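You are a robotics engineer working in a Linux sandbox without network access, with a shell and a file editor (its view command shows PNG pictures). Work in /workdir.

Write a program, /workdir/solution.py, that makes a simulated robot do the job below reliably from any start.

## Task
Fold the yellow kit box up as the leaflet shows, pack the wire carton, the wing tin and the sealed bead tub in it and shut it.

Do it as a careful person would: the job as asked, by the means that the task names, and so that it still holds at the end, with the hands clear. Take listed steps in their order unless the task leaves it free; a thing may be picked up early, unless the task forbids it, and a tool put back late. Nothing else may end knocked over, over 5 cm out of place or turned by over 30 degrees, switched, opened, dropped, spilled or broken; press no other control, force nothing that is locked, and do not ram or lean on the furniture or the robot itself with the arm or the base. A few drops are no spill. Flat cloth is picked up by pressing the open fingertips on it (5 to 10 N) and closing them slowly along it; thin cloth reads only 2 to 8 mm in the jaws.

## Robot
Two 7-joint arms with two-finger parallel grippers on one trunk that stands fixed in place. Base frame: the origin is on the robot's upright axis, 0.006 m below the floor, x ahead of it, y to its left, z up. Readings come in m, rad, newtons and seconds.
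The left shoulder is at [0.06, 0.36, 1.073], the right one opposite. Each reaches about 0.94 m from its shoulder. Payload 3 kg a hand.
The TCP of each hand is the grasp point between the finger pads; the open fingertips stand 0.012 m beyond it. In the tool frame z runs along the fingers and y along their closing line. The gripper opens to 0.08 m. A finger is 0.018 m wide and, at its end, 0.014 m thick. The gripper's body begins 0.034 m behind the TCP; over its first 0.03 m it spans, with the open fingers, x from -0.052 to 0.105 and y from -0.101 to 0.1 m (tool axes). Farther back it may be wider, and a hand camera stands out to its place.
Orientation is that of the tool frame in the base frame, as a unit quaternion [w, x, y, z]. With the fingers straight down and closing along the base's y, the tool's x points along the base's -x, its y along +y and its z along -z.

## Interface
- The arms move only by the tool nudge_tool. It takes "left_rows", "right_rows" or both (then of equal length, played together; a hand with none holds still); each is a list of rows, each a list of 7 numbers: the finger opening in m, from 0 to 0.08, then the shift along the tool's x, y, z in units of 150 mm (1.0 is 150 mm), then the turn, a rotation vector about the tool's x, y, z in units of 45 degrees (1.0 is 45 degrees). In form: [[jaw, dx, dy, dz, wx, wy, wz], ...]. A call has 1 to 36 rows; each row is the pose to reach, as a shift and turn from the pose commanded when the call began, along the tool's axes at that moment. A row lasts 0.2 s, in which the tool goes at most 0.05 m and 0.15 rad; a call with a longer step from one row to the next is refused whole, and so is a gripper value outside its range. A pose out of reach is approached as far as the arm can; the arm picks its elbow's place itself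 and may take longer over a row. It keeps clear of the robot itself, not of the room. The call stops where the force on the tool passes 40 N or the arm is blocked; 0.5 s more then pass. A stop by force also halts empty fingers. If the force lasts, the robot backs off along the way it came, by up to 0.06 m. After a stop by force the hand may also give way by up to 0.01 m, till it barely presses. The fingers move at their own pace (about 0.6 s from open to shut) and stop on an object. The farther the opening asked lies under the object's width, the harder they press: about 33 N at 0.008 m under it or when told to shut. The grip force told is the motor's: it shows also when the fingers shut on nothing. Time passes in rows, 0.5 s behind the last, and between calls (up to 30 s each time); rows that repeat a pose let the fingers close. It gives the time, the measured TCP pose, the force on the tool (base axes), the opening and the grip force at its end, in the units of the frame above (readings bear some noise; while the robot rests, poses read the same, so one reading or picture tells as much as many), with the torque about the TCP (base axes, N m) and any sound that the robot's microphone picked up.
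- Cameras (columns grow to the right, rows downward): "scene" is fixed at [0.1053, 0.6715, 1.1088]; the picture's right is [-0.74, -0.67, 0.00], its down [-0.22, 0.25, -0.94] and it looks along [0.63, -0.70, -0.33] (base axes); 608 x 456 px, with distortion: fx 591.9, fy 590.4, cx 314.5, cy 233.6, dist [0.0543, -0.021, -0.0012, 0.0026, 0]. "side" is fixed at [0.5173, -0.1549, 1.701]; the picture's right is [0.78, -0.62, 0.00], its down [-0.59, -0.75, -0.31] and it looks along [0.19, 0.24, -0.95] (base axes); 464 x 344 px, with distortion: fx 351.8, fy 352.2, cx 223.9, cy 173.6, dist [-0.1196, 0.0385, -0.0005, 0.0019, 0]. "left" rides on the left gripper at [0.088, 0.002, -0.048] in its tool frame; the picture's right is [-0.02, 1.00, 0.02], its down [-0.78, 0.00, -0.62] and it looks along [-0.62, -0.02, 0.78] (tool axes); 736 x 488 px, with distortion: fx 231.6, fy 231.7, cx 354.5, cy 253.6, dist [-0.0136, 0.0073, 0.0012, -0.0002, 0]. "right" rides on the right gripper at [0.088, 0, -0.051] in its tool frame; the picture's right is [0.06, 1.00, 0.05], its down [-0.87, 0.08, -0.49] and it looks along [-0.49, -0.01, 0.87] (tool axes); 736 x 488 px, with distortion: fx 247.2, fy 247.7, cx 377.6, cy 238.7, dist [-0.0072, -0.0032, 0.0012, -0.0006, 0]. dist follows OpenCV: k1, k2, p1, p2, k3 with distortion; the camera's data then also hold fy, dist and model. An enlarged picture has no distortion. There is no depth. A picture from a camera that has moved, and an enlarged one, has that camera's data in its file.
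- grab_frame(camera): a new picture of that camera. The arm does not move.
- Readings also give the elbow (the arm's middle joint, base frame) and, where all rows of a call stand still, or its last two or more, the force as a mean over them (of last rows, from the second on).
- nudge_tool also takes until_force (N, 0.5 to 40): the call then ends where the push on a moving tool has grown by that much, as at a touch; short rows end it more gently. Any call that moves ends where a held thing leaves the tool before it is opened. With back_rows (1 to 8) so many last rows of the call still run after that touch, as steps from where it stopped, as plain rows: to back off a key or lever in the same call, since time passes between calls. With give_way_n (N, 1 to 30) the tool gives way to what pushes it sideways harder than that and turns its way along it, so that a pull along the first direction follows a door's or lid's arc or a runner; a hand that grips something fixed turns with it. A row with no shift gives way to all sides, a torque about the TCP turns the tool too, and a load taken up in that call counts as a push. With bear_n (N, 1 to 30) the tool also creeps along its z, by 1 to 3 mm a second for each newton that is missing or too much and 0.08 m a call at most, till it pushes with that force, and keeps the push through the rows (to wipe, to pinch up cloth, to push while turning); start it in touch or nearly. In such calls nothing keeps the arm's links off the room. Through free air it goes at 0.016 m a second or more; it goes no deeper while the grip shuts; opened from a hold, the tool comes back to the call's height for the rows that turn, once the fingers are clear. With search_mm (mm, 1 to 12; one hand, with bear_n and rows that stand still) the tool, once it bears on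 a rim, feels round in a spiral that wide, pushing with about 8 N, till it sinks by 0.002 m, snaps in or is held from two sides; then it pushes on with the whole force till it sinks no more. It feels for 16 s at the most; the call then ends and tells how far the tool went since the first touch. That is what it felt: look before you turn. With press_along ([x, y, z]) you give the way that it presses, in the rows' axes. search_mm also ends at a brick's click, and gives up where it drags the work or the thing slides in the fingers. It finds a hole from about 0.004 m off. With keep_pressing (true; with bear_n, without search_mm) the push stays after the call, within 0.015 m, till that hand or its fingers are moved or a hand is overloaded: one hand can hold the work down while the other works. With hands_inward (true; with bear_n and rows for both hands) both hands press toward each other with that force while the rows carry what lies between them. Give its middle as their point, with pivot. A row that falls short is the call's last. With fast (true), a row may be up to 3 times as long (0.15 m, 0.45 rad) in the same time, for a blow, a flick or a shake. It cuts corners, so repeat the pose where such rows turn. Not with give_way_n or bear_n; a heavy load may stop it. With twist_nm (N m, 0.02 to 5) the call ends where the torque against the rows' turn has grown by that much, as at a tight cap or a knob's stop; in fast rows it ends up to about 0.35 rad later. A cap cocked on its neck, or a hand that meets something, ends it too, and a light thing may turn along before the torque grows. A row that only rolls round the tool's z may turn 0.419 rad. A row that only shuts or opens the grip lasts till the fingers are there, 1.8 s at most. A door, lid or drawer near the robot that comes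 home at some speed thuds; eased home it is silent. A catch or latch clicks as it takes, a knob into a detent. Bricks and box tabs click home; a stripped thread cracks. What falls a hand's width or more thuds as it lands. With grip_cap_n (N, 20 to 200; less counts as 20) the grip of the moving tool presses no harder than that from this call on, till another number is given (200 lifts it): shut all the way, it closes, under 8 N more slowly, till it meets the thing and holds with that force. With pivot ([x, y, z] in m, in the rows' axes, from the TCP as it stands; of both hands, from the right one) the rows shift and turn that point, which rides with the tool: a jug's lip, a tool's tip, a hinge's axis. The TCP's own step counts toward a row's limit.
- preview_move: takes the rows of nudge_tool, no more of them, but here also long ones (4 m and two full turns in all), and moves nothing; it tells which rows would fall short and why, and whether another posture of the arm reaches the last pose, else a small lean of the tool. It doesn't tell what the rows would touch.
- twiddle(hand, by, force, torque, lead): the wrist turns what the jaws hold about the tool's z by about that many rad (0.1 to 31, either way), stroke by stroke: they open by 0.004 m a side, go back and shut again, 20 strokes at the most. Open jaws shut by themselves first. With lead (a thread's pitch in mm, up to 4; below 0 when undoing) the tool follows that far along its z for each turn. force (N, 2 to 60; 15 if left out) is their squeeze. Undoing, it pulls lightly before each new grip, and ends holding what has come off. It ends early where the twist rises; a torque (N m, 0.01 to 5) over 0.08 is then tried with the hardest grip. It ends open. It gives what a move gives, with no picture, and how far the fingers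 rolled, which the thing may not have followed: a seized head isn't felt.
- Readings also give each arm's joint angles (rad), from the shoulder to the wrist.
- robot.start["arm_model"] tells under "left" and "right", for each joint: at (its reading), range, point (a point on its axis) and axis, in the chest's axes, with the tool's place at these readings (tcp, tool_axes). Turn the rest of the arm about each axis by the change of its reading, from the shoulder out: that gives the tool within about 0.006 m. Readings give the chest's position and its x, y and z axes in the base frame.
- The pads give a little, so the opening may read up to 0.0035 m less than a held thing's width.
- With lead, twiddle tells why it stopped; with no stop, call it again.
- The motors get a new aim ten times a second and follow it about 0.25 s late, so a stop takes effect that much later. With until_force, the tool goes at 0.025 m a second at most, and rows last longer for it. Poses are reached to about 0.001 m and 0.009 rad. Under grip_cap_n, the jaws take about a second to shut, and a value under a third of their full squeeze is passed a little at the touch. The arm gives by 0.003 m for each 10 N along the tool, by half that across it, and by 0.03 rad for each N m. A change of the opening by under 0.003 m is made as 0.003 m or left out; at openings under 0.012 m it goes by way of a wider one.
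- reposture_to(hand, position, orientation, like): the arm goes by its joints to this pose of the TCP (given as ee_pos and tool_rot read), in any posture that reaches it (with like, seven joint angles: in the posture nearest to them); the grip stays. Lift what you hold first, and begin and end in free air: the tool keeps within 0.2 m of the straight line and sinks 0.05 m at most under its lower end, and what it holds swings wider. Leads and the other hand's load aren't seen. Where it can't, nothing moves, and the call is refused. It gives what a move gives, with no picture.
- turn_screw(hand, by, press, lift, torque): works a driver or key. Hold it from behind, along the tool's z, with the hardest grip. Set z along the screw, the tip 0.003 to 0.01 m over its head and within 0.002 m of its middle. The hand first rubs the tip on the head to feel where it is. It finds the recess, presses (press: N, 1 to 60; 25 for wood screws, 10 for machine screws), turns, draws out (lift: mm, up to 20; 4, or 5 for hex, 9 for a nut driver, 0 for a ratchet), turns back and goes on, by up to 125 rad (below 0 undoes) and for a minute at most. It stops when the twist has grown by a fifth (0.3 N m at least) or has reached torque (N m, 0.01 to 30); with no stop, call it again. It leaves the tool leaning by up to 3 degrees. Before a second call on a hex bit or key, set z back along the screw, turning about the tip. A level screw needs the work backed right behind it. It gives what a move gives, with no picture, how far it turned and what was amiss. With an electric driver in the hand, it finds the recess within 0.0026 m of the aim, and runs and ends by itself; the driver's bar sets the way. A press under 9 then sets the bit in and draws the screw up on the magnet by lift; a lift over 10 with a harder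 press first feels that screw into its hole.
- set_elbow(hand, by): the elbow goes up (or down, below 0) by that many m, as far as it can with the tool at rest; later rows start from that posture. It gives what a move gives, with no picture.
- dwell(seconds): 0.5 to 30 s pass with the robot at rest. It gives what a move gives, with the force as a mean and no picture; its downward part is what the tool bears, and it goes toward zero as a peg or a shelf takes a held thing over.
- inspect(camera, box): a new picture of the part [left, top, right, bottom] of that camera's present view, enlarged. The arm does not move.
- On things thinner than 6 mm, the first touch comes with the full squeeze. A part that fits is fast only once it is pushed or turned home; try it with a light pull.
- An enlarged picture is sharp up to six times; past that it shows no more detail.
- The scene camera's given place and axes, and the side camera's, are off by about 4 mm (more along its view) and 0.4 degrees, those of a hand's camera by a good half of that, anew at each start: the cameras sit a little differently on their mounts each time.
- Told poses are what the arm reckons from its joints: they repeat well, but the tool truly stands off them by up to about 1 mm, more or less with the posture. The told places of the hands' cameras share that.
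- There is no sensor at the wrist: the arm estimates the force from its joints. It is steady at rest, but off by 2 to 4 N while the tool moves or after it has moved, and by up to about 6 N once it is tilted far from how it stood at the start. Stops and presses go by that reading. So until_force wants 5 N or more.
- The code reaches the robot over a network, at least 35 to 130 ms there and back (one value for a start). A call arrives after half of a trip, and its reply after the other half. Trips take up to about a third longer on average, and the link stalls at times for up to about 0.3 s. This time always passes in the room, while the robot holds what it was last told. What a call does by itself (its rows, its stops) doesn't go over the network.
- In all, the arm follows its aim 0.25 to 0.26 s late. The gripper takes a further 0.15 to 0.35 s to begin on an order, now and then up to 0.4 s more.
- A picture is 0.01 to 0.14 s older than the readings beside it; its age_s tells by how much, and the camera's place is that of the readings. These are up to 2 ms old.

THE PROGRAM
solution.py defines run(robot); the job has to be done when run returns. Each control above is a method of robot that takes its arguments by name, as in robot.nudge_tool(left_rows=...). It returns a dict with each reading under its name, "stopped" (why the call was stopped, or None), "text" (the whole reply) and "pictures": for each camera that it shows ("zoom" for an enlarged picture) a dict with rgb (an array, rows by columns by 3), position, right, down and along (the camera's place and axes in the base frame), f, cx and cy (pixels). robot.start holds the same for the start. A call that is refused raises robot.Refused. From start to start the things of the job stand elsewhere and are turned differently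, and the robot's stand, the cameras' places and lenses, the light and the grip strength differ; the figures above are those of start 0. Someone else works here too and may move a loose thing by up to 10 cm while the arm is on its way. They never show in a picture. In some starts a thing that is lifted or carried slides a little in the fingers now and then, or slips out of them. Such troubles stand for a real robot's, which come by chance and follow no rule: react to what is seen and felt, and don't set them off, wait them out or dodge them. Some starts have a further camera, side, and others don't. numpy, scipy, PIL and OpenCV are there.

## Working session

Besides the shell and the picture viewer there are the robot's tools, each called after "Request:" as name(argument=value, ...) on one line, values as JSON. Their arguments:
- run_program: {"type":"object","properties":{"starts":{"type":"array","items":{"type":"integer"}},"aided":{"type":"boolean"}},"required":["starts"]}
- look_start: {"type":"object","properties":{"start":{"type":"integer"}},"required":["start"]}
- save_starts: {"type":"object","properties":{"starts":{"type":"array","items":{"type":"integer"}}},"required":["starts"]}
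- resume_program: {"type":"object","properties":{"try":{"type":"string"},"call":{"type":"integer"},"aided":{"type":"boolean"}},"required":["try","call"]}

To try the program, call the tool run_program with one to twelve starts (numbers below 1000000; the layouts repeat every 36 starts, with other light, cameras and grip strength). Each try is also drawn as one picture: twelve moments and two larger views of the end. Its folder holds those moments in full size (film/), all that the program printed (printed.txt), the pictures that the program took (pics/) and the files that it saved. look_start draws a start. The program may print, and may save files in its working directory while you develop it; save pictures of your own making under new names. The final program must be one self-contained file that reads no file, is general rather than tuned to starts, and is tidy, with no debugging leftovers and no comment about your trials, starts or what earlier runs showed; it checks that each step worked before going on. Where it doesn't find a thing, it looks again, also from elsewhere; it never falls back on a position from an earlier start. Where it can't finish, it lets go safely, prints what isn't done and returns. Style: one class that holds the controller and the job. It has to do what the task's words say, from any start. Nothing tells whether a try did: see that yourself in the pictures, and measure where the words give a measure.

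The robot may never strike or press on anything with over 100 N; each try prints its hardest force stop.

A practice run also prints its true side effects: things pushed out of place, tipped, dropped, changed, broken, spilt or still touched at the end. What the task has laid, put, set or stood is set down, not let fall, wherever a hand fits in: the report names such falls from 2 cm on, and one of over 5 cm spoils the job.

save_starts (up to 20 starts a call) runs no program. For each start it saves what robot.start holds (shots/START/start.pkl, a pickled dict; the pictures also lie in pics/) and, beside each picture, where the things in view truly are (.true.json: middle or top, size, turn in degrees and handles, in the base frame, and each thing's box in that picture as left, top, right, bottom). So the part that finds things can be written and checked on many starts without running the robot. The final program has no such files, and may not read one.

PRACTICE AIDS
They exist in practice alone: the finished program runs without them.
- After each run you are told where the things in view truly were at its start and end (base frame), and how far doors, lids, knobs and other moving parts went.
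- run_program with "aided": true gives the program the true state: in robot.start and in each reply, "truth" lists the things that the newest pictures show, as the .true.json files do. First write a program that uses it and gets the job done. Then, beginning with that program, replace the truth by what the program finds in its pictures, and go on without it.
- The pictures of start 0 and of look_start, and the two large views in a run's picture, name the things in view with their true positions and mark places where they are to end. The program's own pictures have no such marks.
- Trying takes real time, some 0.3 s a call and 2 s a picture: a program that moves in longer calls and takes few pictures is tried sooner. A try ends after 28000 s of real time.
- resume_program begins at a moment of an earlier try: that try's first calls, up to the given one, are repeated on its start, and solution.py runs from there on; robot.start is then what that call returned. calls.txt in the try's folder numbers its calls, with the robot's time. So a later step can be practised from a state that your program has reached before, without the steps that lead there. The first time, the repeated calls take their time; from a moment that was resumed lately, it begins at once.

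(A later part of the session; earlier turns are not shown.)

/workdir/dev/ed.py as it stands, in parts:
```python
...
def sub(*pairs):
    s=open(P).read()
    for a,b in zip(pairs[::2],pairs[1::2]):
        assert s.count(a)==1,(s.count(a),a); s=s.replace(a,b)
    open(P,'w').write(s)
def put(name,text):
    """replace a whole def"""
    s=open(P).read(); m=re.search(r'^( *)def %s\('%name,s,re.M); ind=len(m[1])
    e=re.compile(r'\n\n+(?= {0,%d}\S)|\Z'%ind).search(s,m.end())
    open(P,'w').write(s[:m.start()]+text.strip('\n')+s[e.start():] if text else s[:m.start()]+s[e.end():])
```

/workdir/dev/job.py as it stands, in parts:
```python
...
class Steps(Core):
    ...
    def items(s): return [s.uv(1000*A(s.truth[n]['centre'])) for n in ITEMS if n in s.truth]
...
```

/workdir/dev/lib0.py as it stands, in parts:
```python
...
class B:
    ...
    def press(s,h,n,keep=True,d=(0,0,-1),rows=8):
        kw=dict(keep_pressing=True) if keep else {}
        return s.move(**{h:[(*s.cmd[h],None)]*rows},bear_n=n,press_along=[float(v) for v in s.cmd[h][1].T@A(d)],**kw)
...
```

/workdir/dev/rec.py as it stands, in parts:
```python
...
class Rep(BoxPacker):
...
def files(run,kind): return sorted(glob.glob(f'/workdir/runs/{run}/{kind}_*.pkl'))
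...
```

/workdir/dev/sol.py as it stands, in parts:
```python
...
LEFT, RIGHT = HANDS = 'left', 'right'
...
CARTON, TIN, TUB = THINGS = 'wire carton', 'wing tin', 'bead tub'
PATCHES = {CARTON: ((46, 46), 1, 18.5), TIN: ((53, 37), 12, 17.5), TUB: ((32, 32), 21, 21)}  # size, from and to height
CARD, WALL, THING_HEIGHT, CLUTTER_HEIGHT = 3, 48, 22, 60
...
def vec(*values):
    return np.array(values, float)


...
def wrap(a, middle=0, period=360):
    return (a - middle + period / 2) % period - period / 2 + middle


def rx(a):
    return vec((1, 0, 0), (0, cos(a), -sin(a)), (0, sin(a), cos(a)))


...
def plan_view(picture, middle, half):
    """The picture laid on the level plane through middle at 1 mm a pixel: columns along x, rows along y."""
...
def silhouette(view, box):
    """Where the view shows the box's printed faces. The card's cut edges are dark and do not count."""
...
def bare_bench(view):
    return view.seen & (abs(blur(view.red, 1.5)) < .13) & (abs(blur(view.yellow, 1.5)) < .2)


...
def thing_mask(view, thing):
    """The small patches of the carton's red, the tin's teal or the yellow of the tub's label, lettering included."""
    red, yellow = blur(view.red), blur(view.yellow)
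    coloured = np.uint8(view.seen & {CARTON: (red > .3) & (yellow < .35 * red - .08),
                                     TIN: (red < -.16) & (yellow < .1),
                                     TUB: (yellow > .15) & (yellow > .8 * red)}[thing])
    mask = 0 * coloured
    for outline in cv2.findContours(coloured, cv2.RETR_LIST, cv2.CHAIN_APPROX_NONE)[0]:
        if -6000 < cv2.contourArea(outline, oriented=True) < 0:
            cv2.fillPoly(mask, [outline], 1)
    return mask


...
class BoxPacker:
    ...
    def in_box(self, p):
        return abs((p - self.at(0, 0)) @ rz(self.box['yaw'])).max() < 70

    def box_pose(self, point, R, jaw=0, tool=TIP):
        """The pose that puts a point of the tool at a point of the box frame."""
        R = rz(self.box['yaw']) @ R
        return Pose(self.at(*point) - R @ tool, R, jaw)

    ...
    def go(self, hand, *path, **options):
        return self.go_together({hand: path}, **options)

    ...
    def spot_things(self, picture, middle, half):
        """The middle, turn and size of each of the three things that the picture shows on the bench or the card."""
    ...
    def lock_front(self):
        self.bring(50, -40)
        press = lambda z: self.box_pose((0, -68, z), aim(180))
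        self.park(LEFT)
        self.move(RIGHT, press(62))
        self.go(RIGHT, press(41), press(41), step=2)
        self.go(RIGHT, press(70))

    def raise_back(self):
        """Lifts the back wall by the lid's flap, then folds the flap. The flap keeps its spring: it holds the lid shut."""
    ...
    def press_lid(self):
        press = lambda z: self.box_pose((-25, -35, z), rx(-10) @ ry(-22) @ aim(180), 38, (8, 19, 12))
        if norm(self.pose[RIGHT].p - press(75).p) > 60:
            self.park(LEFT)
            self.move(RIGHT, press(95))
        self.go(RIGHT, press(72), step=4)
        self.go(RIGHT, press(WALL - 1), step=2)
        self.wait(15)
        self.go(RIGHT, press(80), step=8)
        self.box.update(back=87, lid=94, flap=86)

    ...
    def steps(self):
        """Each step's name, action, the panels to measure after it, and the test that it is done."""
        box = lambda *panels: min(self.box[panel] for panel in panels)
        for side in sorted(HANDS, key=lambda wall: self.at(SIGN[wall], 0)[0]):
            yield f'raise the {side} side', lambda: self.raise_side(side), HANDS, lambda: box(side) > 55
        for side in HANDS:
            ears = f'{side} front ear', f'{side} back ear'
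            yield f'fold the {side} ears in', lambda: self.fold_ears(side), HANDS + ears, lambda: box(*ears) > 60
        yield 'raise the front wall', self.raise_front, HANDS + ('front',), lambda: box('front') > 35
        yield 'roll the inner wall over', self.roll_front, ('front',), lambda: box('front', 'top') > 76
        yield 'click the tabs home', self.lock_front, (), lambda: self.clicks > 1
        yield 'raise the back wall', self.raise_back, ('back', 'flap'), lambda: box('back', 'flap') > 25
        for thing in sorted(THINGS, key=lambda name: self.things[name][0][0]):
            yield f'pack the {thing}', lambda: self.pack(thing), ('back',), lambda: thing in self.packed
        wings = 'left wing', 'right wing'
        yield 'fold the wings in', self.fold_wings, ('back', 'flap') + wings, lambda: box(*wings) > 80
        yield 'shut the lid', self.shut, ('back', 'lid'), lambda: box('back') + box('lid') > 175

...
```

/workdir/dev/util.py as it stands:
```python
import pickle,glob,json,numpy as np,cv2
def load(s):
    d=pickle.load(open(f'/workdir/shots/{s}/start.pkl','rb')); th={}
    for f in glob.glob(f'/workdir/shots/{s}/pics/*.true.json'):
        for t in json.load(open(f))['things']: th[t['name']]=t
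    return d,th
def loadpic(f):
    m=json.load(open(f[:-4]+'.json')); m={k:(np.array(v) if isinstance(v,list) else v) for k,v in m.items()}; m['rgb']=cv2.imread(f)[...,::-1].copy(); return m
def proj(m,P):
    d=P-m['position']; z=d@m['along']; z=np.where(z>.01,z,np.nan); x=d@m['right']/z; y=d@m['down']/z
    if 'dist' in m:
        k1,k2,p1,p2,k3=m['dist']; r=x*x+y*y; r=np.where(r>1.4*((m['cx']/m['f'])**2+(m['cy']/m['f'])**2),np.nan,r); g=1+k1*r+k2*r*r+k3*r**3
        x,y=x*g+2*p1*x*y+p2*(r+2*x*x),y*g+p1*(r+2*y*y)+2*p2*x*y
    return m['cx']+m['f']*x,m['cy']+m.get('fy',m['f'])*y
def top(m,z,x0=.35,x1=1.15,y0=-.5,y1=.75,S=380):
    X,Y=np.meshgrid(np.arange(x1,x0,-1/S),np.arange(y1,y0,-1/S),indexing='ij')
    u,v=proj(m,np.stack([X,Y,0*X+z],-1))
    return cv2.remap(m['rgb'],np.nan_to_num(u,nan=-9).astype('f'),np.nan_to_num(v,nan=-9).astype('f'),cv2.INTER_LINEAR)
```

```bash
cd /workdir && cat dev/t6.py dev/v2.py dev/rec.py dev/ed.py dev/B dev/S dev/probe.py
```

```text
from rec import *
import collections
fs=[f for run in sys.argv[1:] for f in files(run,'spot') if not('057_start16' in f and int(f[-7:-4])>340)]
E=collections.defaultdict(list)
for f in fs:
    r=Rep(f); m,half=r.d['args']; half=min(half,220); F=r.spot_things(r.pics[-1],m,half)
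    for t in THINGS:
        o=r.items.get(t) or r.items.get('sealed '+t)
        if not o: continue
        c=1e3*vec(*o['centre'])
        if t in F:
            p,turn,size=F[t]; e=(norm((p-c)[:2]),*(np.sort(size)-1e3*np.sort(o['size'][:2])),0 if t==TUB else abs(wrap(turn-o['yaw'],0,90))); E[t].append(e)
            if e[0]>4.5 or e[3]>4: print('ERR',f[14:-13],f[-7:-4],t[5:],vec(*e),r.in_box(c))
        elif norm((c-m)[:2])<(110 if int(f[-7:-4])<60 else 15): print('MISS',f[14:-13],f[-7:-4],t[5:])
print(*[f'{t} n{len(e)} {np.mean(e,0)} |' for t,e in sorted(E.items())])
from rec import *
ims=[]
for f in sys.argv[2:]:
    r=Rep(glob.glob(f'/workdir/runs/{f.split(":")[0]}/spot_{int(f.split(":")[1]):03d}.pkl')[0]); m,half=r.d['args'][:2]; p=r.pics[-1]
    v=plan_view(p,vec(*m[:2],r.box['z']+19),int(sys.argv[1])); im=rgb(v)
    for t,c in zip(THINGS,((0,255,0),(0,0,255),(255,0,0))): outline(im,thing_mask(v,t),c)
    for t,(q,_,_) in r.spot_things(p,m,half).items(): cv2.circle(im,np.int32((q-v.corner)[:2]).tolist(),40,(255,255,255),1)
    ims.append(im)
show(ims,4,330/(2*int(sys.argv[1])))
import sys,pickle,glob; sys.path.insert(0,'/workdir/dev')
import sol
from sol import *
np.set_printoptions(precision=1,suppress=True,linewidth=200)
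class Rep(BoxPacker):
    def __init__(s,f,which='before'):
        s.d=d=pickle.load(open(f,'rb')); vars(s).update(d[which]); s.pose={h:Pose(*p) for h,p in zip(HANDS,d[which]['pose'])}
        s.tint=getattr(s,'tint',{h:vec(*BENCH_TINT) for h in HANDS}); s.pics=[{'tint':BENCH_TINT,**p,'rgb':cv2.imdecode(p['png'],1)} for p in d['shots']]; s.i=0; s.last_seen=getattr(s,'last_seen',dict(s.box)); s.true=d['true']; s.items=d['items']
    def picture_over(s,hand,point,camera,*a):
        s.i+=1; s.pose[hand]=Pose(point,aim(camera),80); return s.pics[(s.i-1)%len(s.pics)]
    def truth(s): return {**s.box,**{k:v for k,v in s.true.items() if k not in('z','tilt')}}
def rgb(view):
    g=view.light; return np.uint8(np.clip(np.dstack([np.exp(g-view.yellow),np.exp(g),np.exp(g+view.red)])-6,0,255)*view.seen[...,None]).copy()
def outline(im,mask,c):
    cv2.drawContours(im,cv2.findContours(np.uint8(mask),cv2.RETR_LIST,cv2.CHAIN_APPROX_NONE)[0],-1,c,1); return im
def files(run,kind): return sorted(glob.glob(f'/workdir/runs/{run}/{kind}_*.pkl'))
def show(ims,cols=4,scale=1):
    h,w=max(i.shape[0] for i in ims),max(i.shape[1] for i in ims); ims=[np.pad(i,((0,h-i.shape[0]),(0,w-i.shape[1]),(0,0))) for i in ims]; cols=min(cols,len(ims)); ims+=[0*ims[0]]*(-len(ims)%cols)
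    cv2.imwrite('/workdir/pics/m.png',cv2.resize(np.vstack([np.hstack(ims[i:i+cols]) for i in range(0,len(ims),cols)]),None,fx=scale,fy=scale,interpolation=cv2.INTER_AREA))
import re
P='/workdir/dev/sol.py'
def sub(*pairs):
    s=open(P).read()
    for a,b in zip(pairs[::2],pairs[1::2]):
        assert s.count(a)==1,(s.count(a),a); s=s.replace(a,b)
    open(P,'w').write(s)
def put(name,text):
    """replace a whole def"""
    s=open(P).read(); m=re.search(r'^( *)def %s\('%name,s,re.M); ind=len(m[1])
    e=re.compile(r'\n\n+(?= {0,%d}\S)|\Z'%ind).search(s,m.end())
    open(P,'w').write(s[:m.start()]+text.strip('\n')+s[e.start():] if text else s[:m.start()]+s[e.end():])
#!/usr/bin/env python3
"""B [truth] [stop=NAME] [state=RUN:N]"""
import sys,glob,base64
o=dict(a.split('=') if '=' in a else (a,1) for a in sys.argv[1:])
src=open('/workdir/dev/sol.py').read()+open('/workdir/dev/probe.py').read()
st='None'
if 'state' in o:
    r,n=o['state'].split(':'); n=int(n); m=max(k for f in glob.glob(f'/workdir/runs/{r}/state_*.pkl') if (k:=int(f.split('_')[-1][:-4]))<=n)
    import pickle; d=pickle.load(open(f'/workdir/runs/{r}/state_{m}.pkl','rb'))
    if m<n: d={**d,**pickle.load(open(f'/workdir/runs/{r}/look_{n:03d}.pkl','rb'))['after'],'n':n}
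    if 'box' in o: d['box'].update(eval('{%s}'%o['box']))
    st='pickle.loads(base64.b64decode(%r))'%base64.b64encode(pickle.dumps(d))
open('/workdir/solution.py','w').write(src+f"USE_TRUTH = {'truth' in o}\nSTOP = {o.get('stop')!r}\nSTATE = {st}\n"+(open('/workdir/dev/extra.py').read() if 'extra' in o else ''))
#!/bin/bash
# short summary: only anomalies
/workdir/dev/L "$@" | python3 -c "
import sys,re
step=''
for l in sys.stdin:
    l=l.rstrip()
    if l.startswith('=='): step=l; continue
    if ' look ' in l and ' err ' in l:
        e=[abs(float(x)) for x in l.split(' err ')[1].split()[:3]]
        if max(e[:2])<3.1 and e[2]<1.3 and all(abs(int(a)-int(b))<11 for a,b in re.findall(r'=(-?\d+)/(-?\d+)',l)): continue
    if ' spot ' in l and all(abs(float(x))<4.5 for m in re.findall(r'[a-z] \[([^\]]*)\]',l) for x in m.split()): continue
    if 'survey l' in l and 'touch' in l or l.startswith(' edge'): continue
    if step: print(step); step=''
    print(l)
"


import sys, pickle, base64, traceback, time
NAMES = {'left side': 'left', 'right side': 'right', 'front wall': 'front', 'wall top': 'top', 'inner wall': 'inner',
         'back wall': 'back', 'lid flap': 'flap', 'left lid wing': 'left wing', 'right lid wing': 'right wing'}
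SHORT = lambda n: ''.join(w[0] for w in n.split()) if ' ' in n else n[:2]
KEEP = 'pose', 'mount', 'box', 'edge', 'edge_yaw', 'things', 'packed', 'clicks', 'clutter', 'tint', 'last_seen'
def log(*a, f='log.txt'):
    with open(f, 'a') as o: print(*a, file=o)
class Done(Exception): pass
class Probe(BoxPacker):
    def __init__(s, robot):
        s.n = 0; s.true = {}; s.items = {}; s.shots = []; s.told = {}
        if STATE: robot.start.setdefault('arm_model', STATE['model'])
        super().__init__(robot); s.take(robot.start)
    def take(s, r):
        for t in r.get('truth') or []:
            n = t['name']
            if n == 'yellow kit box': s.true.update(x=1e3*t['centre'][0], y=1e3*t['centre'][1], z=1e3*t['foot_top_z'][0], yaw=t['yaw'], tilt=t['tilt'])
            elif 'now' in t: s.true[NAMES.get(n[15:], n[15:])] = t['now']
            else: s.items[n] = t
    def changes(s):
        out = [f'{SHORT(k)}={v:.0f}' for k, v in s.true.items() if abs(v - s.told.get(k, 0)) > 2.5]
        s.told.update({k: v for k, v in s.true.items() if abs(v - s.told.get(k, 0)) > 2.5}); return ' '.join(out)
    def call(s, c, **k):
        f = sys._getframe(1); chain = []
        while f.f_code.co_name not in ('attempt', 'work', 'run'): chain.append(f'{f.f_code.co_name}:{f.f_lineno}'); f = f.f_back
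        chain = [x for x in chain if not x.startswith(('<', 'go_together', 'logged'))][::-1]
        s.n += 1
        try: r = super().call(c, **k)
        except Setback as e: log(s.n, *chain[:2], e); raise
        s.take(r); hs = [h for h in HANDS if h + '_rows' in k or k.get('hand') == h]
        extra = [l[:130] for l in r['text'].split('\n') if 'heard' in l or 'reach' in l]
        line = f"{s.n} {chain[0]} {chain[1].split(':')[0] if chain[1:] else ''} " + ' '.join(
            f"{h[0]} F{norm(r[h + '_contact_force']):.0f} o{1e3*r[h + '_opening']:.1f}" + f" g{r[h + '_finger_force']:.0f}" * (r[h + '_finger_force'] > 3 and r[h + '_opening'] > .001) + (f" e{norm(s.measured(h)[0] - s.pose[h].p):.0f}" if c == 'nudge_tool' else '') for h in hs)
        line += ' ' + (r['stopped'] or '')[:110] + ' '.join(extra)
        log(line, s.changes(), f='full.txt')
        log(s.n, *[(h, np.round(r[h + '_joint angles'], 2).tolist(), np.round(s.measured(h)[0]).tolist(), r[h + '_contact_force']) for h in hs], f='q.txt')
        if r['stopped'] or extra or any(norm(r[h + '_contact_force']) > 25 for h in hs): log(' !', line)
        return r
    def picture(s, hand):
        p = super().picture(hand); s.shots.append({k: v for k, v in p.items() if k != 'rgb'} | {'png': cv2.imencode('.png', p['rgb'])[1]}); return p
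    def state(s): return {k: [tuple(s.pose[h]) for h in HANDS] if k == 'pose' else v for k, v in vars(s).items() if k in KEEP} | {'model': s.robot.start['arm_model']}
    def record(s, kind, before, args):
        pickle.dump(dict(before=before, args=args, shots=s.shots, true=dict(s.true), items=dict(s.items), after=s.state()), open(f'{kind}_{s.n:03d}.pkl', 'wb'))
    def look(s, *free, **k):
        s.shots = []; before = pickle.loads(pickle.dumps(s.state())); t = time.process_time()
        try: return super().look(*free, **k)
        finally:
            s.record('look', before, (free, k)); T = s.true
            if T:
                log(f" {s.n} look {s.box['x']:.0f},{s.box['y']:.0f},{s.box['yaw']:.0f} err", *[f"{wrap(s.box[a] - T[a]):.1f}" for a in ('x', 'y', 'yaw', 'z')[:4 if 'z' in free or k else 3]],
                    *[f"{SHORT(p)}={s.box[p]:.0f}/{T[p]:.0f}" for p in PANELS if p in T and (p in free or abs(s.box[p] - T[p]) > 12)])
                if USE_TRUTH: s.box.update({a: T[a] for a in ('x', 'y', 'yaw', *free) if a in T and a != 'z'})
            else: log(f" {s.n} look {s.box['x']:.0f},{s.box['y']:.0f},{s.box['yaw']:.0f}", *[f"{SHORT(p)}={s.box[p]:.0f}" for p in free])
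    def spot_things(s, picture, *a):
        found = super().spot_things(picture, *a); s.shots = s.shots[-1:]; s.record('spot', s.state(), a); out = []
        for t, (p, turn, size) in found.items():
            o = s.items.get(t) or s.items.get('sealed ' + t)
            out.append(f"{t[5:]} {np.round(p[:2] - 1e3*vec(*o['centre'][:2]), 1)} {wrap(turn - o['yaw'], 0, 90):.0f} {np.round(np.sort(size) - 1e3*np.sort(o['size'][:2]))}" if o else f'{t[5:]} {p[:2].round()}')
        log(f' {s.n} spot', *out); return found
    def survey(s):
        if STATE:
            vars(s).update({k: STATE[k] for k in KEEP if k in STATE}); s.pose = {h: Pose(*p) for h, p in zip(HANDS, STATE['pose'])}; s.n = STATE['n']; s.packed = list(s.packed); s.last_seen = dict(s.box)
        else:
            super().survey(); log(f' edge {s.edge:.0f} {s.edge_yaw:.1f} mount {s.mount[LEFT].round(1)} lane {s.bench(0, s.lane())[:2].round()}')
    def attempt(s, name, act, *a):
        if STATE and STATE.get('name') not in (None, name): return
        if STATE: STATE['name'] = None
        pickle.dump(s.state() | {'n': s.n, 'name': name}, open(f'state_{s.n}.pkl', 'wb'))
        if STOP and STOP in name: raise Done
        log(f"== {s.n} t={s.reading['time']:.0f} {name}")
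        def logged():
            try: act()
            except Setback as e: log(' SETBACK', s.n, [f'{f.name}:{f.lineno}' for f in traceback.extract_tb(e.__traceback__)[1:] if f.name != '<lambda>'][:2], str(e)[:100]); raise
        super().attempt(name, logged, *a)
def run(robot):
    p = Probe(robot)
    try: p.work()
    except Done: pass
    except Exception: log(traceback.format_exc()[-900:])
    log('END', p.n, f"t={p.reading['time']:.0f}")
    for c in ('scene', 'side'):
        if c in robot.start['pictures'] or STATE: p.take(robot.grab_frame(camera=c))
    p.told = {}; log(' ', p.changes())
```

```bash
cd /workdir && time python3 dev/t6.py '055*' '057*' '061*' 2>&1 | tail -70; diff <(sed -n '/^def thing_mask/,/^class Setback/p;/def spot_things/,/def find_things/p' dev/sol_061.py) /dev/null; ls; ls shots | head -40; nproc
```

```text
MISS 055_start15 029 tub
MISS 055_start6 029 carton
ERR 055_start8 028 tub [208.3  -5.   -4.    0. ] False
MISS 057_start0 319 carton
MISS 057_start0 348 tub
ERR 057_start0 359 tub [5.4 0.  0.  0. ] False
ERR 057_start0 400 tin [ 6.6  6.4 -3.2  0.6] False
MISS 057_start16 326 tub
ERR 057_start8 028 tub [208.9  -5.   -4.    0. ] False
MISS 061_start1 402 tub
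ERR 061_start1 405 tin [6.9 6.9 5.8 1.3] False
ERR 061_start1 443 tin [ 5.8 -0.9  2.   0. ] False
ERR 061_start1 458 tin [ 5.3 -1.2  2.2  1. ] False
MISS 061_start16 336 tub
ERR 061_start16 393 tub [4.8 1.  1.  0. ] True
MISS 061_start16 404 carton
MISS 061_start2 028 tub
MISS 061_start2 327 tub
MISS 061_start3 029 tub
ERR 061_start3 032 tin [289.7   4.9  -4.7  36. ] False
ERR 061_start3 317 carton [ 5.4 -2.5  0.8  0.7] False
MISS 061_start3 317 tin
ERR 061_start3 347 carton [ 5.5 -2.4  1.1  0.6] False
MISS 061_start3 347 tin
MISS 061_start3 392 tub
ERR 061_start3 395 tin [391.4   4.1   4.7   2.7] True
ERR 061_start6 445 tub [ 5.6 -1.   0.   0. ] True
ERR 061_start6 455 tin [ 5.8 -2.2  1.5  0.2] False
ERR 061_start6 460 tub [ 5.7 -1.   0.   0. ] True
ERR 061_start8 028 tub [208.9  -5.   -4.    0. ] False
MISS 061_start8 345 tin
ERR 061_start8 377 tin [392.5   4.7  -3.1  15.9] True
bead tub n57 [13.  -1.  -0.4  0. ] | wing tin n65 [18.9  2.   1.8  1.4] | wire carton n58 [2.1 1.1 2.2 0.6] |
1,29d0
< def thing_mask(view, thing):
<     """Where the view shows the carton's red, the tin's teal or the yellow of the tub's label, lettering included."""
<     red, yellow = blur(view.red), blur(view.yellow)
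<     mask = np.uint8(view.seen & {CARTON: (red > .55) & (yellow < .35),
<                                  TIN: (red < -.16) & (yellow < .1),
<                                  TUB: (yellow > .15) & (red < .55)}[thing])
<     outlines = cv2.findContours(mask, cv2.RETR_EXTERNAL, cv2.CHAIN_APPROX_NONE)[0]
<     return cv2.drawContours(mask, outlines, -1, 1, cv2.FILLED).view(bool)
< 
< 
< class Setback(Exception):
<     def spot_things(self, picture, middle, half):
<         """The middle, turn and size of each of the three things that the picture shows standing on the bench."""
<         level = lambda z: plan_view(picture, vec(*middle[:2], self.box['z'] + z), half)
<         foot, found = level(1), {}
<         bare = bare_bench(foot)
<         for thing, size, height in ((CARTON, (46, 46), 18.5), (TIN, (52, 36), 17.5), (TUB, (32, 32), 21)):
<             mask = thing_mask(level(height), thing) & (thing == TUB or thing_mask(foot, thing))
<             mask = cv2.morphologyEx(np.uint8(mask), cv2.MORPH_OPEN, np.ones((5, 5)))
<             least = 7.5
<             for contour in cv2.findContours(mask, cv2.RETR_EXTERNAL, cv2.CHAIN_APPROX_NONE)[0]:
<                 centre, sides, turn = cv2.minAreaRect(contour)
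<                 misfit = abs(vec(max(sides), min(sides)) - size).max()
<                 around = cv2.circle(0 * mask, np.int32(centre).tolist(), 42, 1, 10).view(bool)
<                 if misfit < least and bare[around].mean() > .5 and cv2.contourArea(contour) > .68 * np.prod(sides):
<                     least, found[thing] = misfit, (foot.corner + (*centre, -1), turn, vec(*sides) + 10 * (thing == TUB))
<         return found
< 
<     def find_things(self, wanted, middle):
dev
pics
runs
shots
solution.py
start0
0
1
10
11
12
13
14
15
16
17
18
19
2
3
4
5
6
7
8
9
2
real	0m4.638s
user	0m4.516s
sys	0m0.750s
```

```bash
cd /workdir && python3 dev/v2.py 220 061_start8:28 061_start3:32 061_start3:395 061_start8:377 061_start3:317 061_start8:345 061_start16:404 061_start2:28
```

```text
(no output)
```

View /workdir/pics/m.png

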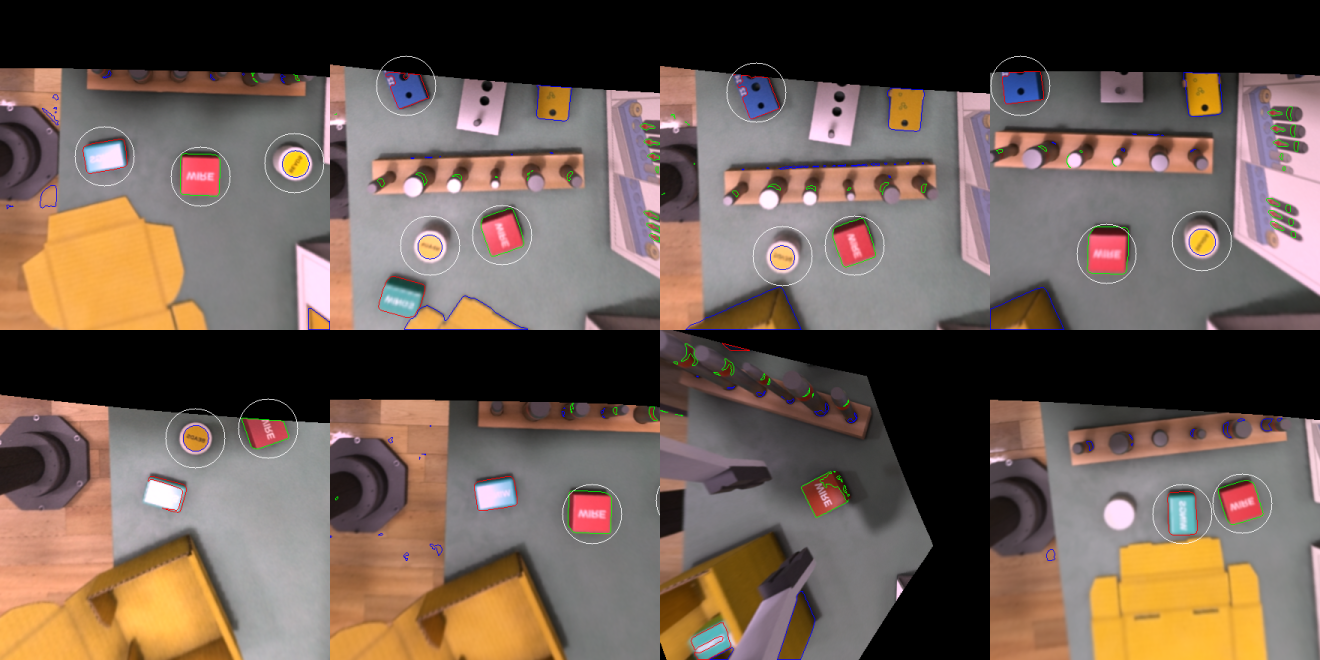

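```bash
cd /workdir/dev && cat > t8.py <<'E'
from rec import *
for f in files('061_start8','spot'):
    r=Rep(f); m,half=r.d['args']; F=r.spot_things(r.pics[-1],m,min(half,220))
    print(f[-7:-4], {k:(1e3*vec(*v['centre'][:2])).round().tolist() for k,v in r.items.items() if 'tub' in k}, F.get(TUB,[None])[0])
print(list(r.items))
E
python3 t8.py; cd ..; python3 - <<'E'
import json,glob,collections
c=collections.Counter()
for s in range(20):
    names=set()
    for f in glob.glob(f'shots/{s}/pics/*.true.json'):
        d=json.load(open(f))
        L=d if isinstance(d,list) else d.get('things',d)
        for t in L: 
            if not t['name'].startswith('yellow kit box'): names.add(t['name'])
    c.update(names)
print(c)
E
```

```text
028 {'sealed bead tub': [904.0, -153.0]} [934.5  53.6 745.7]
345 {'sealed bead tub': [904.0, -153.0]} None
348 {'sealed bead tub': [904.0, -153.0]} [ 903.1 -153.8  745.7]
356 {'sealed bead tub': [904.0, -153.0]} None
374 {'sealed bead tub': [904.0, -153.0]} [ 903.1 -152.8  745.7]
377 {'sealed bead tub': [904.0, -153.0]} [ 903.5 -153.2  745.7]
385 {'sealed bead tub': [904.0, -153.0]} None
403 {'sealed bead tub': [904.0, -153.0]} [ 902.  -152.9  745.7]
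411 {'sealed bead tub': [904.0, -153.0]} [ 901.5 -152.4  745.7]
['wire carton', 'yellow kit box inside', 'wing tin', 'sealed bead tub', 'round punch', 'punch stand', 'guide plate', 'cutter die', 'cutter leaflet', 'can strip']
Counter({'wire carton': 20, 'sealed bead tub': 20, 'round punch': 20, 'wing tin': 20, 'guide plate': 14, 'punch stand': 11, 'cutter die': 6})
```

```bash
cd /workdir/dev && python3 - <<'E'
from ed import *
put('spot_things','''
    def spot_things(self, picture, middle, half):
        """The middle, turn and size of each of the three things that the picture shows whole, on the bench or the card."""
        level = lambda z: plan_view(picture, vec(*middle[:2], self.box['z'] + z), half)
        foot, found = level(0), {}
        ground = bare_bench(foot) | silhouette(foot, self.box)
        for thing, (size, low, high) in PATCHES.items():
            top, least = level(high), 7.5
            margin = cv2.distanceTransform(np.pad(np.uint8(top.seen[1:-1, 1:-1]), 1), cv2.DIST_L2, 3)
            mask = cv2.morphologyEx(thing_mask(level(low), thing) & thing_mask(top, thing), cv2.MORPH_OPEN, np.ones((5, 5)))
            for contour in cv2.findContours(mask, cv2.RETR_EXTERNAL, cv2.CHAIN_APPROX_NONE)[0]:
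                centre, sides, turn = cv2.minAreaRect(contour)
                misfit = abs(vec(max(sides), min(sides)) - size).max()
                around = cv2.circle(0 * mask, np.int32(centre).tolist(), 42, 1, 10).view(bool)
                if (misfit < least and margin[contour[:, 0, 1], contour[:, 0, 0]].min() > 8
                        and ground[around].mean() > .5 and cv2.contourArea(contour) > .68 * np.prod(sides)):
                    least, found[thing] = misfit, (foot.corner + (*centre, 0), turn, vec(*sides) + 10 * (thing == TUB))
        return found
''')
E
cat > t6.py <<'E'
from rec import *
import collections,json,os
fs=[f for run in sys.argv[1:] for f in files(run,'spot') if not('057_start16' in f and int(f[-7:-4])>340)]
R=[(f,Rep(f)) for f in fs]
def test(show=True):
  E=collections.defaultdict(list); M=collections.Counter()
  for f,r in R:
    m,half=r.d['args']; half=min(half,220); F=r.spot_things(r.pics[-1],m,half)
    for t in THINGS:
        o=r.items.get(t) or r.items.get('sealed '+t)
        if not o: continue
        c=1e3*vec(*o['centre'])
        if t in F:
            p,turn,size=F[t]; e=(norm((p-c)[:2]),*(np.sort(size)-1e3*np.sort(o['size'][:2])),0 if t==TUB else abs(wrap(turn-o['yaw'],0,90))); E[t].append(e)
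            if show and (e[0]>4.5 or e[3]>4): print('ERR',f[14:-13],f[-7:-4],t[5:],vec(*e),r.in_box(c))
        elif norm((c-m)[:2])<(110 if int(f[-7:-4])<60 else 15):
            M[t]+=1
            if show: print('MISS',f[14:-13],f[-7:-4],t[5:],half)
  print(*[f'{t} n{len(e)} miss{M[t]} {np.mean(e,0)} max{np.max(np.abs(e),0)} |' for t,e in sorted(E.items())])
if os.environ.get('SCAN'):
    for low in (1,4,7,10):
        sol.PATCHES[TIN]=((52,36),low,17.5); print(low); test(False)
else: test()
E
SCAN=1 python3 t6.py '055*' '057*' '061*'
```

```text
1
bead tub n50 miss9 [ 1.8 -0.7 -0.2  0. ] max[4.8 4.  2.  0. ] | wing tin n53 miss9 [ 1.4  0.2 -0.3  0.6] max[ 5.4  5.2 10.5  2. ] | wire carton n54 miss3 [2.  1.2 2.3 0.6] max[3.9 4.4 4.4 3. ] |
4
bead tub n50 miss9 [ 1.8 -0.7 -0.2  0. ] max[4.8 4.  2.  0. ] | wing tin n57 miss5 [1.5 0.7 0.2 0.5] max[4.6 3.  8.9 2. ] | wire carton n54 miss3 [2.  1.2 2.3 0.6] max[3.9 4.4 4.4 3. ] |
7
bead tub n50 miss9 [ 1.8 -0.7 -0.2  0. ] max[4.8 4.  2.  0. ] | wing tin n56 miss5 [1.6 1.4 1.  0.6] max[4.5 4.  7.5 2. ] | wire carton n54 miss3 [2.  1.2 2.3 0.6] max[3.9 4.4 4.4 3. ] |
10
bead tub n50 miss9 [ 1.8 -0.7 -0.2  0. ] max[4.8 4.  2.  0. ] | wing tin n57 miss3 [2.1 1.5 1.3 0.6] max[5.6 9.3 7.7 2. ] | wire carton n54 miss3 [2.  1.2 2.3 0.6] max[3.9 4.4 4.4 3. ] |
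```

```bash
cd /workdir/dev && python3 - <<'E'
from ed import *
sub("TIN: ((53, 37), 12, 17.5)","TIN: ((52, 36), 4, 17.5)")
E
sed -i 's/e\[0\]>4.5 or e\[3\]>4/e[0]>3.5 or e[3]>4 or max(abs(e[1]),abs(e[2]))>4/' t6.py; python3 t6.py '055*' '057*' '061*'
```

```text
MISS 055_start15 029 tub 220
MISS 055_start6 029 carton 220
MISS 057_start0 319 carton 220
MISS 057_start0 348 tub 220
ERR 057_start16 029 carton [ 3.5 -4.   2.7  0.4] False
MISS 057_start16 326 tub 220
ERR 057_start6 032 carton [1.6 3.5 4.1 0.2] False
MISS 061_start1 402 tub 220
ERR 061_start1 443 tin [ 3.6 -0.8 -2.8  1.3] False
ERR 061_start16 029 carton [ 3.5 -4.2  2.8  0.8] False
MISS 061_start16 336 tub 220
ERR 061_start16 366 carton [ 3.2 -4.4  2.7  0.4] False
ERR 061_start16 393 tub [4.8 1.  1.  0. ] True
ERR 061_start16 396 carton [ 3.9 -4.4  0.5  0.4] False
MISS 061_start16 404 carton 100
MISS 061_start2 028 tub 220
ERR 061_start2 031 carton [2.  3.4 4.4 0.7] False
MISS 061_start2 327 tub 220
ERR 061_start2 365 tin [ 3.9 -1.  -7.1  0. ] False
ERR 061_start2 377 tin [ 3.9 -1.  -7.   2. ] False
MISS 061_start3 029 tub 220
MISS 061_start3 317 tin 220
ERR 061_start3 328 tin [ 4.5 -1.7 -8.9  1.2] False
MISS 061_start3 347 tin 220
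ERR 061_start3 347 tub [3.6 0.9 0.9 0. ] False
ERR 061_start3 358 tin [ 4.6 -1.9 -8.4  1. ] False
MISS 061_start3 392 tub 220
MISS 061_start6 455 tin 100
MISS 061_start6 470 tin 100
MISS 061_start8 345 tin 220
ERR 061_start8 348 carton [1.2 3.6 4.  0.1] False
bead tub n50 miss9 [ 1.8 -0.7 -0.2  0. ] max[4.8 4.  2.  0. ] | wing tin n57 miss5 [1.5 0.7 0.2 0.5] max[4.6 3.  8.9 2. ] | wire carton n54 miss3 [2.  1.2 2.3 0.6] max[3.9 4.4 4.4 3. ] |
```

```bash
cd /workdir && python3 dev/v2.py 70 061_start2:365 061_start3:328 061_start6:455 061_start6:470 061_start3:317 061_start8:345 061_start16:404 061_start16:396 055_start6:29 057_start0:319 061_start8:348 061_start1:443
```

```text
(no output)
```

View /workdir/pics/m.png

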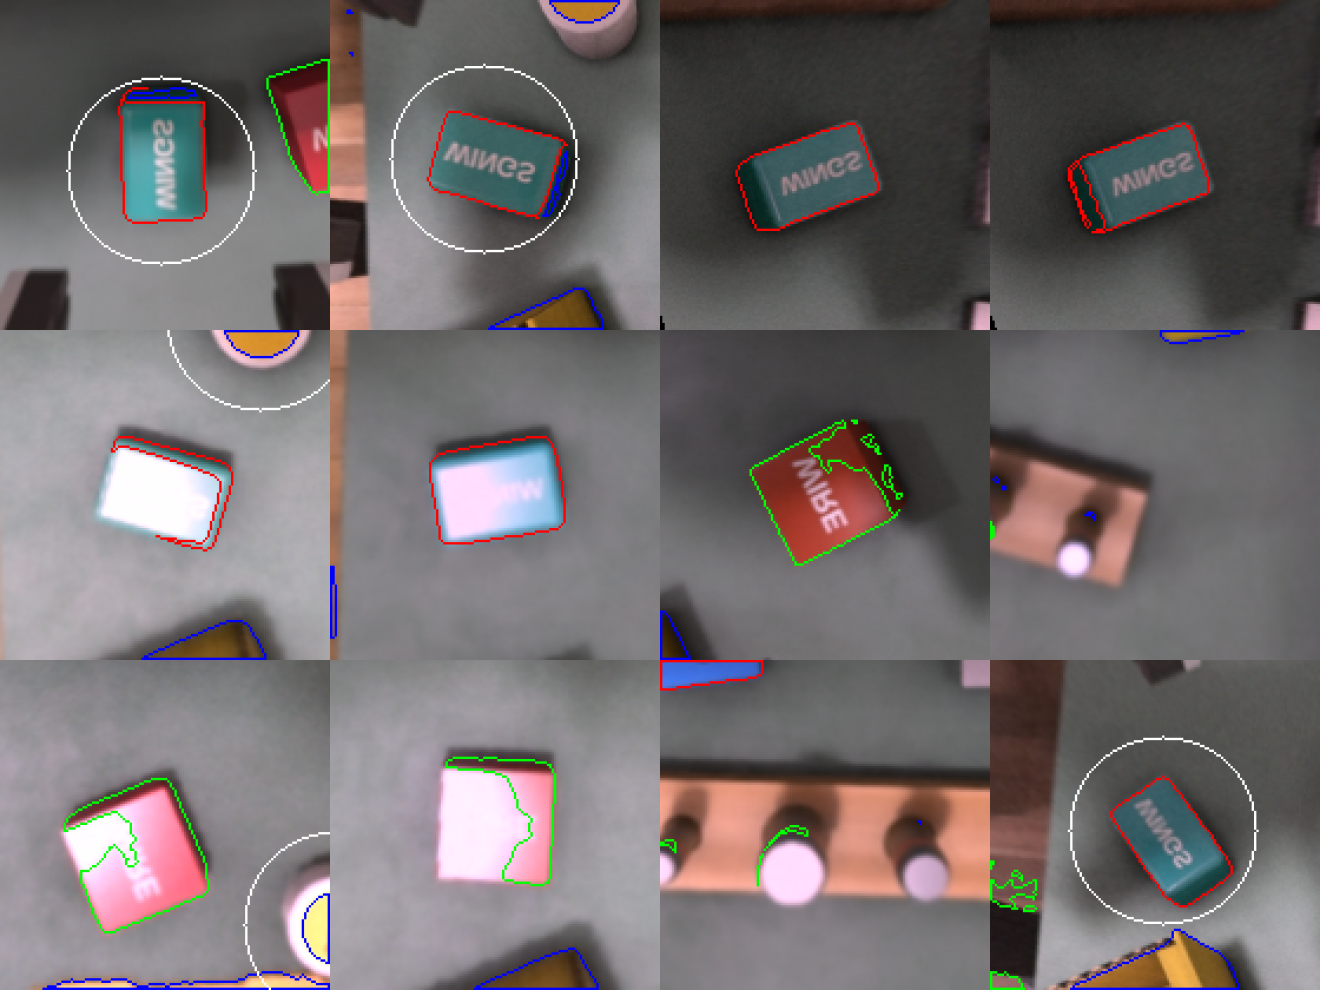

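```bash
cd /workdir/dev && python3 - <<'E'
from ed import *
sub("(yellow < .35 * red - .08)","(yellow < .7 * red - .2)","TIN: (red < -.16) & (yellow < .1)","TIN: (red < -.16) & (yellow < -red)")
E
cat > t8.py <<'E'
from rec import *
r=Rep('/workdir/runs/061_start6/spot_455.pkl'); m,half=r.d['args']; v=plan_view(r.pics[-1],m,100)
a=cv2.circle(np.zeros((200,200),np.uint8),(100,100),42,1,10).view(bool)
print(bare_bench(v)[a].mean(), np.percentile(v.red[a],[10,50,90])*100,np.percentile(v.yellow[a],[10,50,90])*100,np.exp(np.percentile(v.light[a],[10,50,90])), r.pics[-1]['tint'])
E
python3 t8.py; SCAN=1 python3 t6.py '055*' '057*' '061*'
```

```text
0.8843514070006864 [-15.8  -0.1   3.2] [-2.2  2.7  6.1] [53.9 59.9 96.6] [-0.17242740988731384, 0.1758139103651047]
1
bead tub n50 miss9 [ 1.8 -0.7 -0.2  0. ] max[4.8 4.  2.  0. ] | wing tin n57 miss5 [ 1.3  0.  -0.3  0.6] max[2.9 5.2 6.1 2. ] | wire carton n59 miss2 [2.4 1.3 2.3 0.7] max[22.   8.6  4.4  3. ] |
4
bead tub n50 miss9 [ 1.8 -0.7 -0.2  0. ] max[4.8 4.  2.  0. ] | wing tin n60 miss3 [1.4 0.5 0.4 0.6] max[5.3 7.9 7.  2. ] | wire carton n59 miss2 [2.4 1.3 2.3 0.7] max[22.   8.6  4.4  3. ] |
7
bead tub n50 miss9 [ 1.8 -0.7 -0.2  0. ] max[4.8 4.  2.  0. ] | wing tin n60 miss3 [1.6 1.  1.1 0.5] max[4.5 7.7 7.4 2. ] | wire carton n59 miss2 [2.4 1.3 2.3 0.7] max[22.   8.6  4.4  3. ] |
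10
bead tub n50 miss9 [ 1.8 -0.7 -0.2  0. ] max[4.8 4.  2.  0. ] | wing tin n57 miss3 [2.  1.5 1.8 0.6] max[5.6 5.6 6.3 2.6] | wire carton n59 miss2 [2.4 1.3 2.3 0.7] max[22.   8.6  4.4  3. ] |
```

```bash
cd /workdir/dev && python3 - <<'E'
from ed import *
sub("TIN: ((52, 36), 4, 17.5)","TIN: ((52, 36), 1, 17.5)")
E
python3 t6.py '055*' '057*' '061*' | grep -v 'MISS.*tub'
```

```text
MISS 055_start6 029 carton 220
MISS 057_start0 319 carton 220
ERR 057_start0 400 tin [ 1.2 -5.2 -4.7  0.2] False
ERR 057_start6 032 carton [1.6 3.5 4.1 0.2] False
MISS 061_start1 443 tin 100
MISS 061_start1 458 tin 100
ERR 061_start16 393 tub [4.8 1.  1.  0. ] True
ERR 061_start2 031 carton [2.  3.4 4.4 0.7] False
MISS 061_start3 317 tin 220
MISS 061_start3 347 tin 220
ERR 061_start3 347 tub [3.6 0.9 0.9 0. ] False
ERR 061_start6 445 carton [22.  -6.9  0.3  2.6] True
ERR 061_start6 455 tin [ 2.2 -2.5 -5.8  0.5] False
ERR 061_start6 460 carton [20.7 -8.6 -0.1  2.6] True
ERR 061_start6 470 tin [ 1.8 -2.5 -6.1  0.3] False
MISS 061_start8 345 tin 220
ERR 061_start8 348 carton [1.2 3.6 4.  0.1] False
bead tub n50 miss9 [ 1.8 -0.7 -0.2  0. ] max[4.8 4.  2.  0. ] | wing tin n57 miss5 [ 1.3  0.  -0.3  0.6] max[2.9 5.2 6.1 2. ] | wire carton n59 miss2 [2.4 1.3 2.3 0.7] max[22.   8.6  4.4  3. ] |
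```

```bash
cd /workdir/dev && python3 - <<'E'
from ed import *
sub("TIN: ((52, 36), 1, 17.5)","TIN: ((52, 36), 2, 17.5)",
"self.box_pose((-25, -35, z), rx(-10)","self.box_pose((-25, -31, z), rx(-10)",
"box('back') + box('lid') > 175","box('back') + box('lid') > 176",
"""        self.go(RIGHT, press(70))
""","""        self.go(RIGHT, press(70))
        self.box['front'] = 89
""")
E
python3 t6.py '055*' '057*' '061*' | grep 'tin'; cat mock.py
```

```text
ERR 057_start0 400 tin [ 1.5 -4.2 -4.6  0.4] False
MISS 061_start1 443 tin 100
MISS 061_start1 458 tin 100
MISS 061_start3 317 tin 220
MISS 061_start3 347 tin 220
ERR 061_start6 455 tin [ 2.5 -2.5 -5.2  0.5] False
ERR 061_start6 470 tin [ 2.2 -2.5 -5.3  0.6] False
MISS 061_start8 345 tin 220
bead tub n50 miss9 [ 1.8 -0.7 -0.2  0. ] max[4.8 4.  2.  0. ] | wing tin n57 miss5 [1.2 0.3 0.  0.6] max[2.6 4.2 5.3 2. ] | wire carton n59 miss2 [2.4 1.3 2.3 0.7] max[22.   8.6  4.4  3. ] |
import re,os,sys,pickle,glob,json; sys.path.insert(0,'/workdir/dev')
import kin
from sol import *
from util import load
L=pickle.load(open('/workdir/dev/lay.pkl','rb'))
class Rob:
    Refused=KeyError
    def __init__(s): s.start=load(16)[0]
class M(BoxPacker):
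    def setup(s,n):
        l=L[n]; b=l['th']['yellow kit box']; s.edge=l['U']-5; s.edge_yaw=l['a']; s.box.update(x=b['centre'][0]*1e3,y=b['centre'][1]*1e3,z=l['z'],yaw=b['yaw'])
        for t,k in zip(THINGS,('wire carton','wing tin','sealed bead tub')):
            o=l['th'][k]; s.things[t]=(vec(*(1e3*vec(*o['centre'][:2])),l['z']),o['yaw'],1e3*vec(*o['size'][:2]))
        s.q={h:vec(*s.reading[h+'_joint angles']) for h in HANDS}; s.bad={}; s.cur=''; s.t=0; s.obs={str(t['centre']):t for f in glob.glob(f'/workdir/shots/{n}/pics/*.true.json') for t in json.load(open(f))['things'] if 'kit box' not in t['name']}.values()
    def survey(s): pass
    def flag(s,k,v):
        f=sys._getframe(1)
        while f.f_code.co_name in('go','go_together','call','chk','move','grip','jaws','release','crease','<lambda>'): f=f.f_back
        k=f'{f.f_code.co_name}:{k}'; s.bad[k]=max(s.bad.get(k,-1e9),round(float(v)))
    def chk(s,h,pose):
        a=kin.ARM[h]; q,e=a.ik(s.q[h],pose.p,pose.R)
        if abs(q-s.q[h])[4]>.5: s.flag(h[0]+'spin',10*abs(q-s.q[h])[4])
        if abs(q[5])<.08: s.flag(h[0]+'sing',-100*abs(q[5]))
        s.q[h]=q
        if e>4e-3: s.flag(h[0]+'FAIL',e*300)
        o=s.overreach(h,pose)
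        if o>6: s.flag(h[0]+'far',o)
        m=np.minimum(q-a.lo,a.hi-q)
        if m.min()<.1: s.flag(h[0]+'lim%d'%(m.argmin()+1),10-m.min()*100)
        if abs(q[2])>1.2: s.flag(h[0]+'q3',abs(q[2])*10)
        X=pose.p+kin.SKIN@pose.R.T
        if X[:,2].min()<s.box['z']+75:
            for o in s.obs:
                if o['name'].replace('sealed ','') in (*s.packed,s.cur): continue
                g=norm(np.maximum(abs((X-1e3*vec(*o['centre']))@rz(o['yaw']))-500*vec(*o['size']),0),axis=1).min()
                if g<10: s.flag(h[0]+o['name'][-4:],-g)
        w=a.fk(q)[2][5]
        if w[0]<215 and abs(w[1])<250: s.flag(h[0]+'near',290-w[0])
    def call(s,c,**k):
        if c=='reposture_to':
            h=k['hand']; s.q[h]=vec(*k['like']); w,x,y,z=k['orientation']; s.old[h]=Pose(1e3*vec(*k['position']),Rotation.from_quat([x,y,z,w]).as_matrix(),0); s.chk(h,s.old[h]); s.t+=3
        if c=='dwell': s.t+=k['seconds']
        if c=='nudge_tool':
            base=dict(s.old); hs=[h for h in HANDS if h+'_rows' in k]; s.t+=.8+.2*len(k[hs[0]+'_rows'])
            for i in range(len(k[hs[0]+'_rows'])):
                for h in hs:
                    r=vec(*k[h+'_rows'][i]); p,R,_=base[h]; s.old[h]=Pose(p+R@r[1:4]*150,R@Rotation.from_rotvec(r[4:]*np.pi/4).as_matrix(),0); s.chk(h,s.old[h])
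                if norm(s.old[LEFT].p-s.old[RIGHT].p)<330 and i%2==0:
                    g=kin.clear(s.old[LEFT][:2],s.old[RIGHT][:2])
                    if g<8: s.flag('gap',-g)
        return dict(stopped=None,text='')
    def go_together(s,p,step=30,**k):
        return super().go_together(p,step,**k)
    def in_bench(s,pose):
        d=super().in_bench(pose)
        if d>0: s.flag('BENCH',d)
        return 0
    def check_grip(s,*a): pass
    def opening(s,h): return 45
    def spot_things(s,*a): return s.things
    def picture(s,h): return dict(tint=(0,0),rgb=np.full((100,100,3),100),eye=vec(650,0,3000),right=[1,0,0],down=[0,-1,0],along=[0,0,-1],f=50,cx=50,cy=50)
    def look(s,*f,**k):
        middle=s.at(0,40); camera=np.clip(wrap(s.box['yaw'],25,180),*CAM)
        for turn in(0,180): s.picture_over(LEFT,middle+(280 if s.box['back']>20 else 210)*UP,camera+turn)
    def drag_to_edge(s):
        places=[s.on_bench(p) for p,_,_ in s.things.values()]
        goal=s.bench(39,max(v+np.sqrt(max(0,280**2-(u-39)**2)) for u,v in places)); y=wrap(s.box['yaw'],0,180)
        s.box['yaw']+=np.clip(y,min(bearing(goal-vec(170,360,0))+35,32),35)-y; s.box['x'],s.box['y'],_=goal-rz(s.box['yaw'])@(0,51,0)
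    def find_clutter(s): s.clutter=20+max(s.on_bench(1e3*vec(*o['centre']))[1] for o in s.obs if 'round' in o['name'])
    def find_things(s,*a): pass
    def choose_grip(s,t,p):
        r=super().choose_grip(t,p); s.picks+=' %s%.0f'%(r[0][0],np.degrees(np.arccos(min(1,-r[1].R[2,2])))); return r
    def lock_front(s): super().lock_front(); s.clicks=2
    def attempt(s,name,act,p,d): s.cur=name[9:]; act(); s.look()
import sol; sol.bare_bench=lambda v:v.seen
CAM=(-15,65)
def one(n):
    m=M(Rob()); m.setup(n); m.old=dict(m.pose); m.picks=''; m.work()
    return f"[{n}] "+' '.join(f'{k}={v}' for k,v in m.bad.items() if re.search(os.environ.get('G',''),k))
if __name__=='__main__':
    from multiprocessing import Pool
    for r in Pool(2).map(one,[int(a) for a in sys.argv[1:]] or range(20)): print(r.replace('raise_','').replace('fold_',''),end=' ')
```

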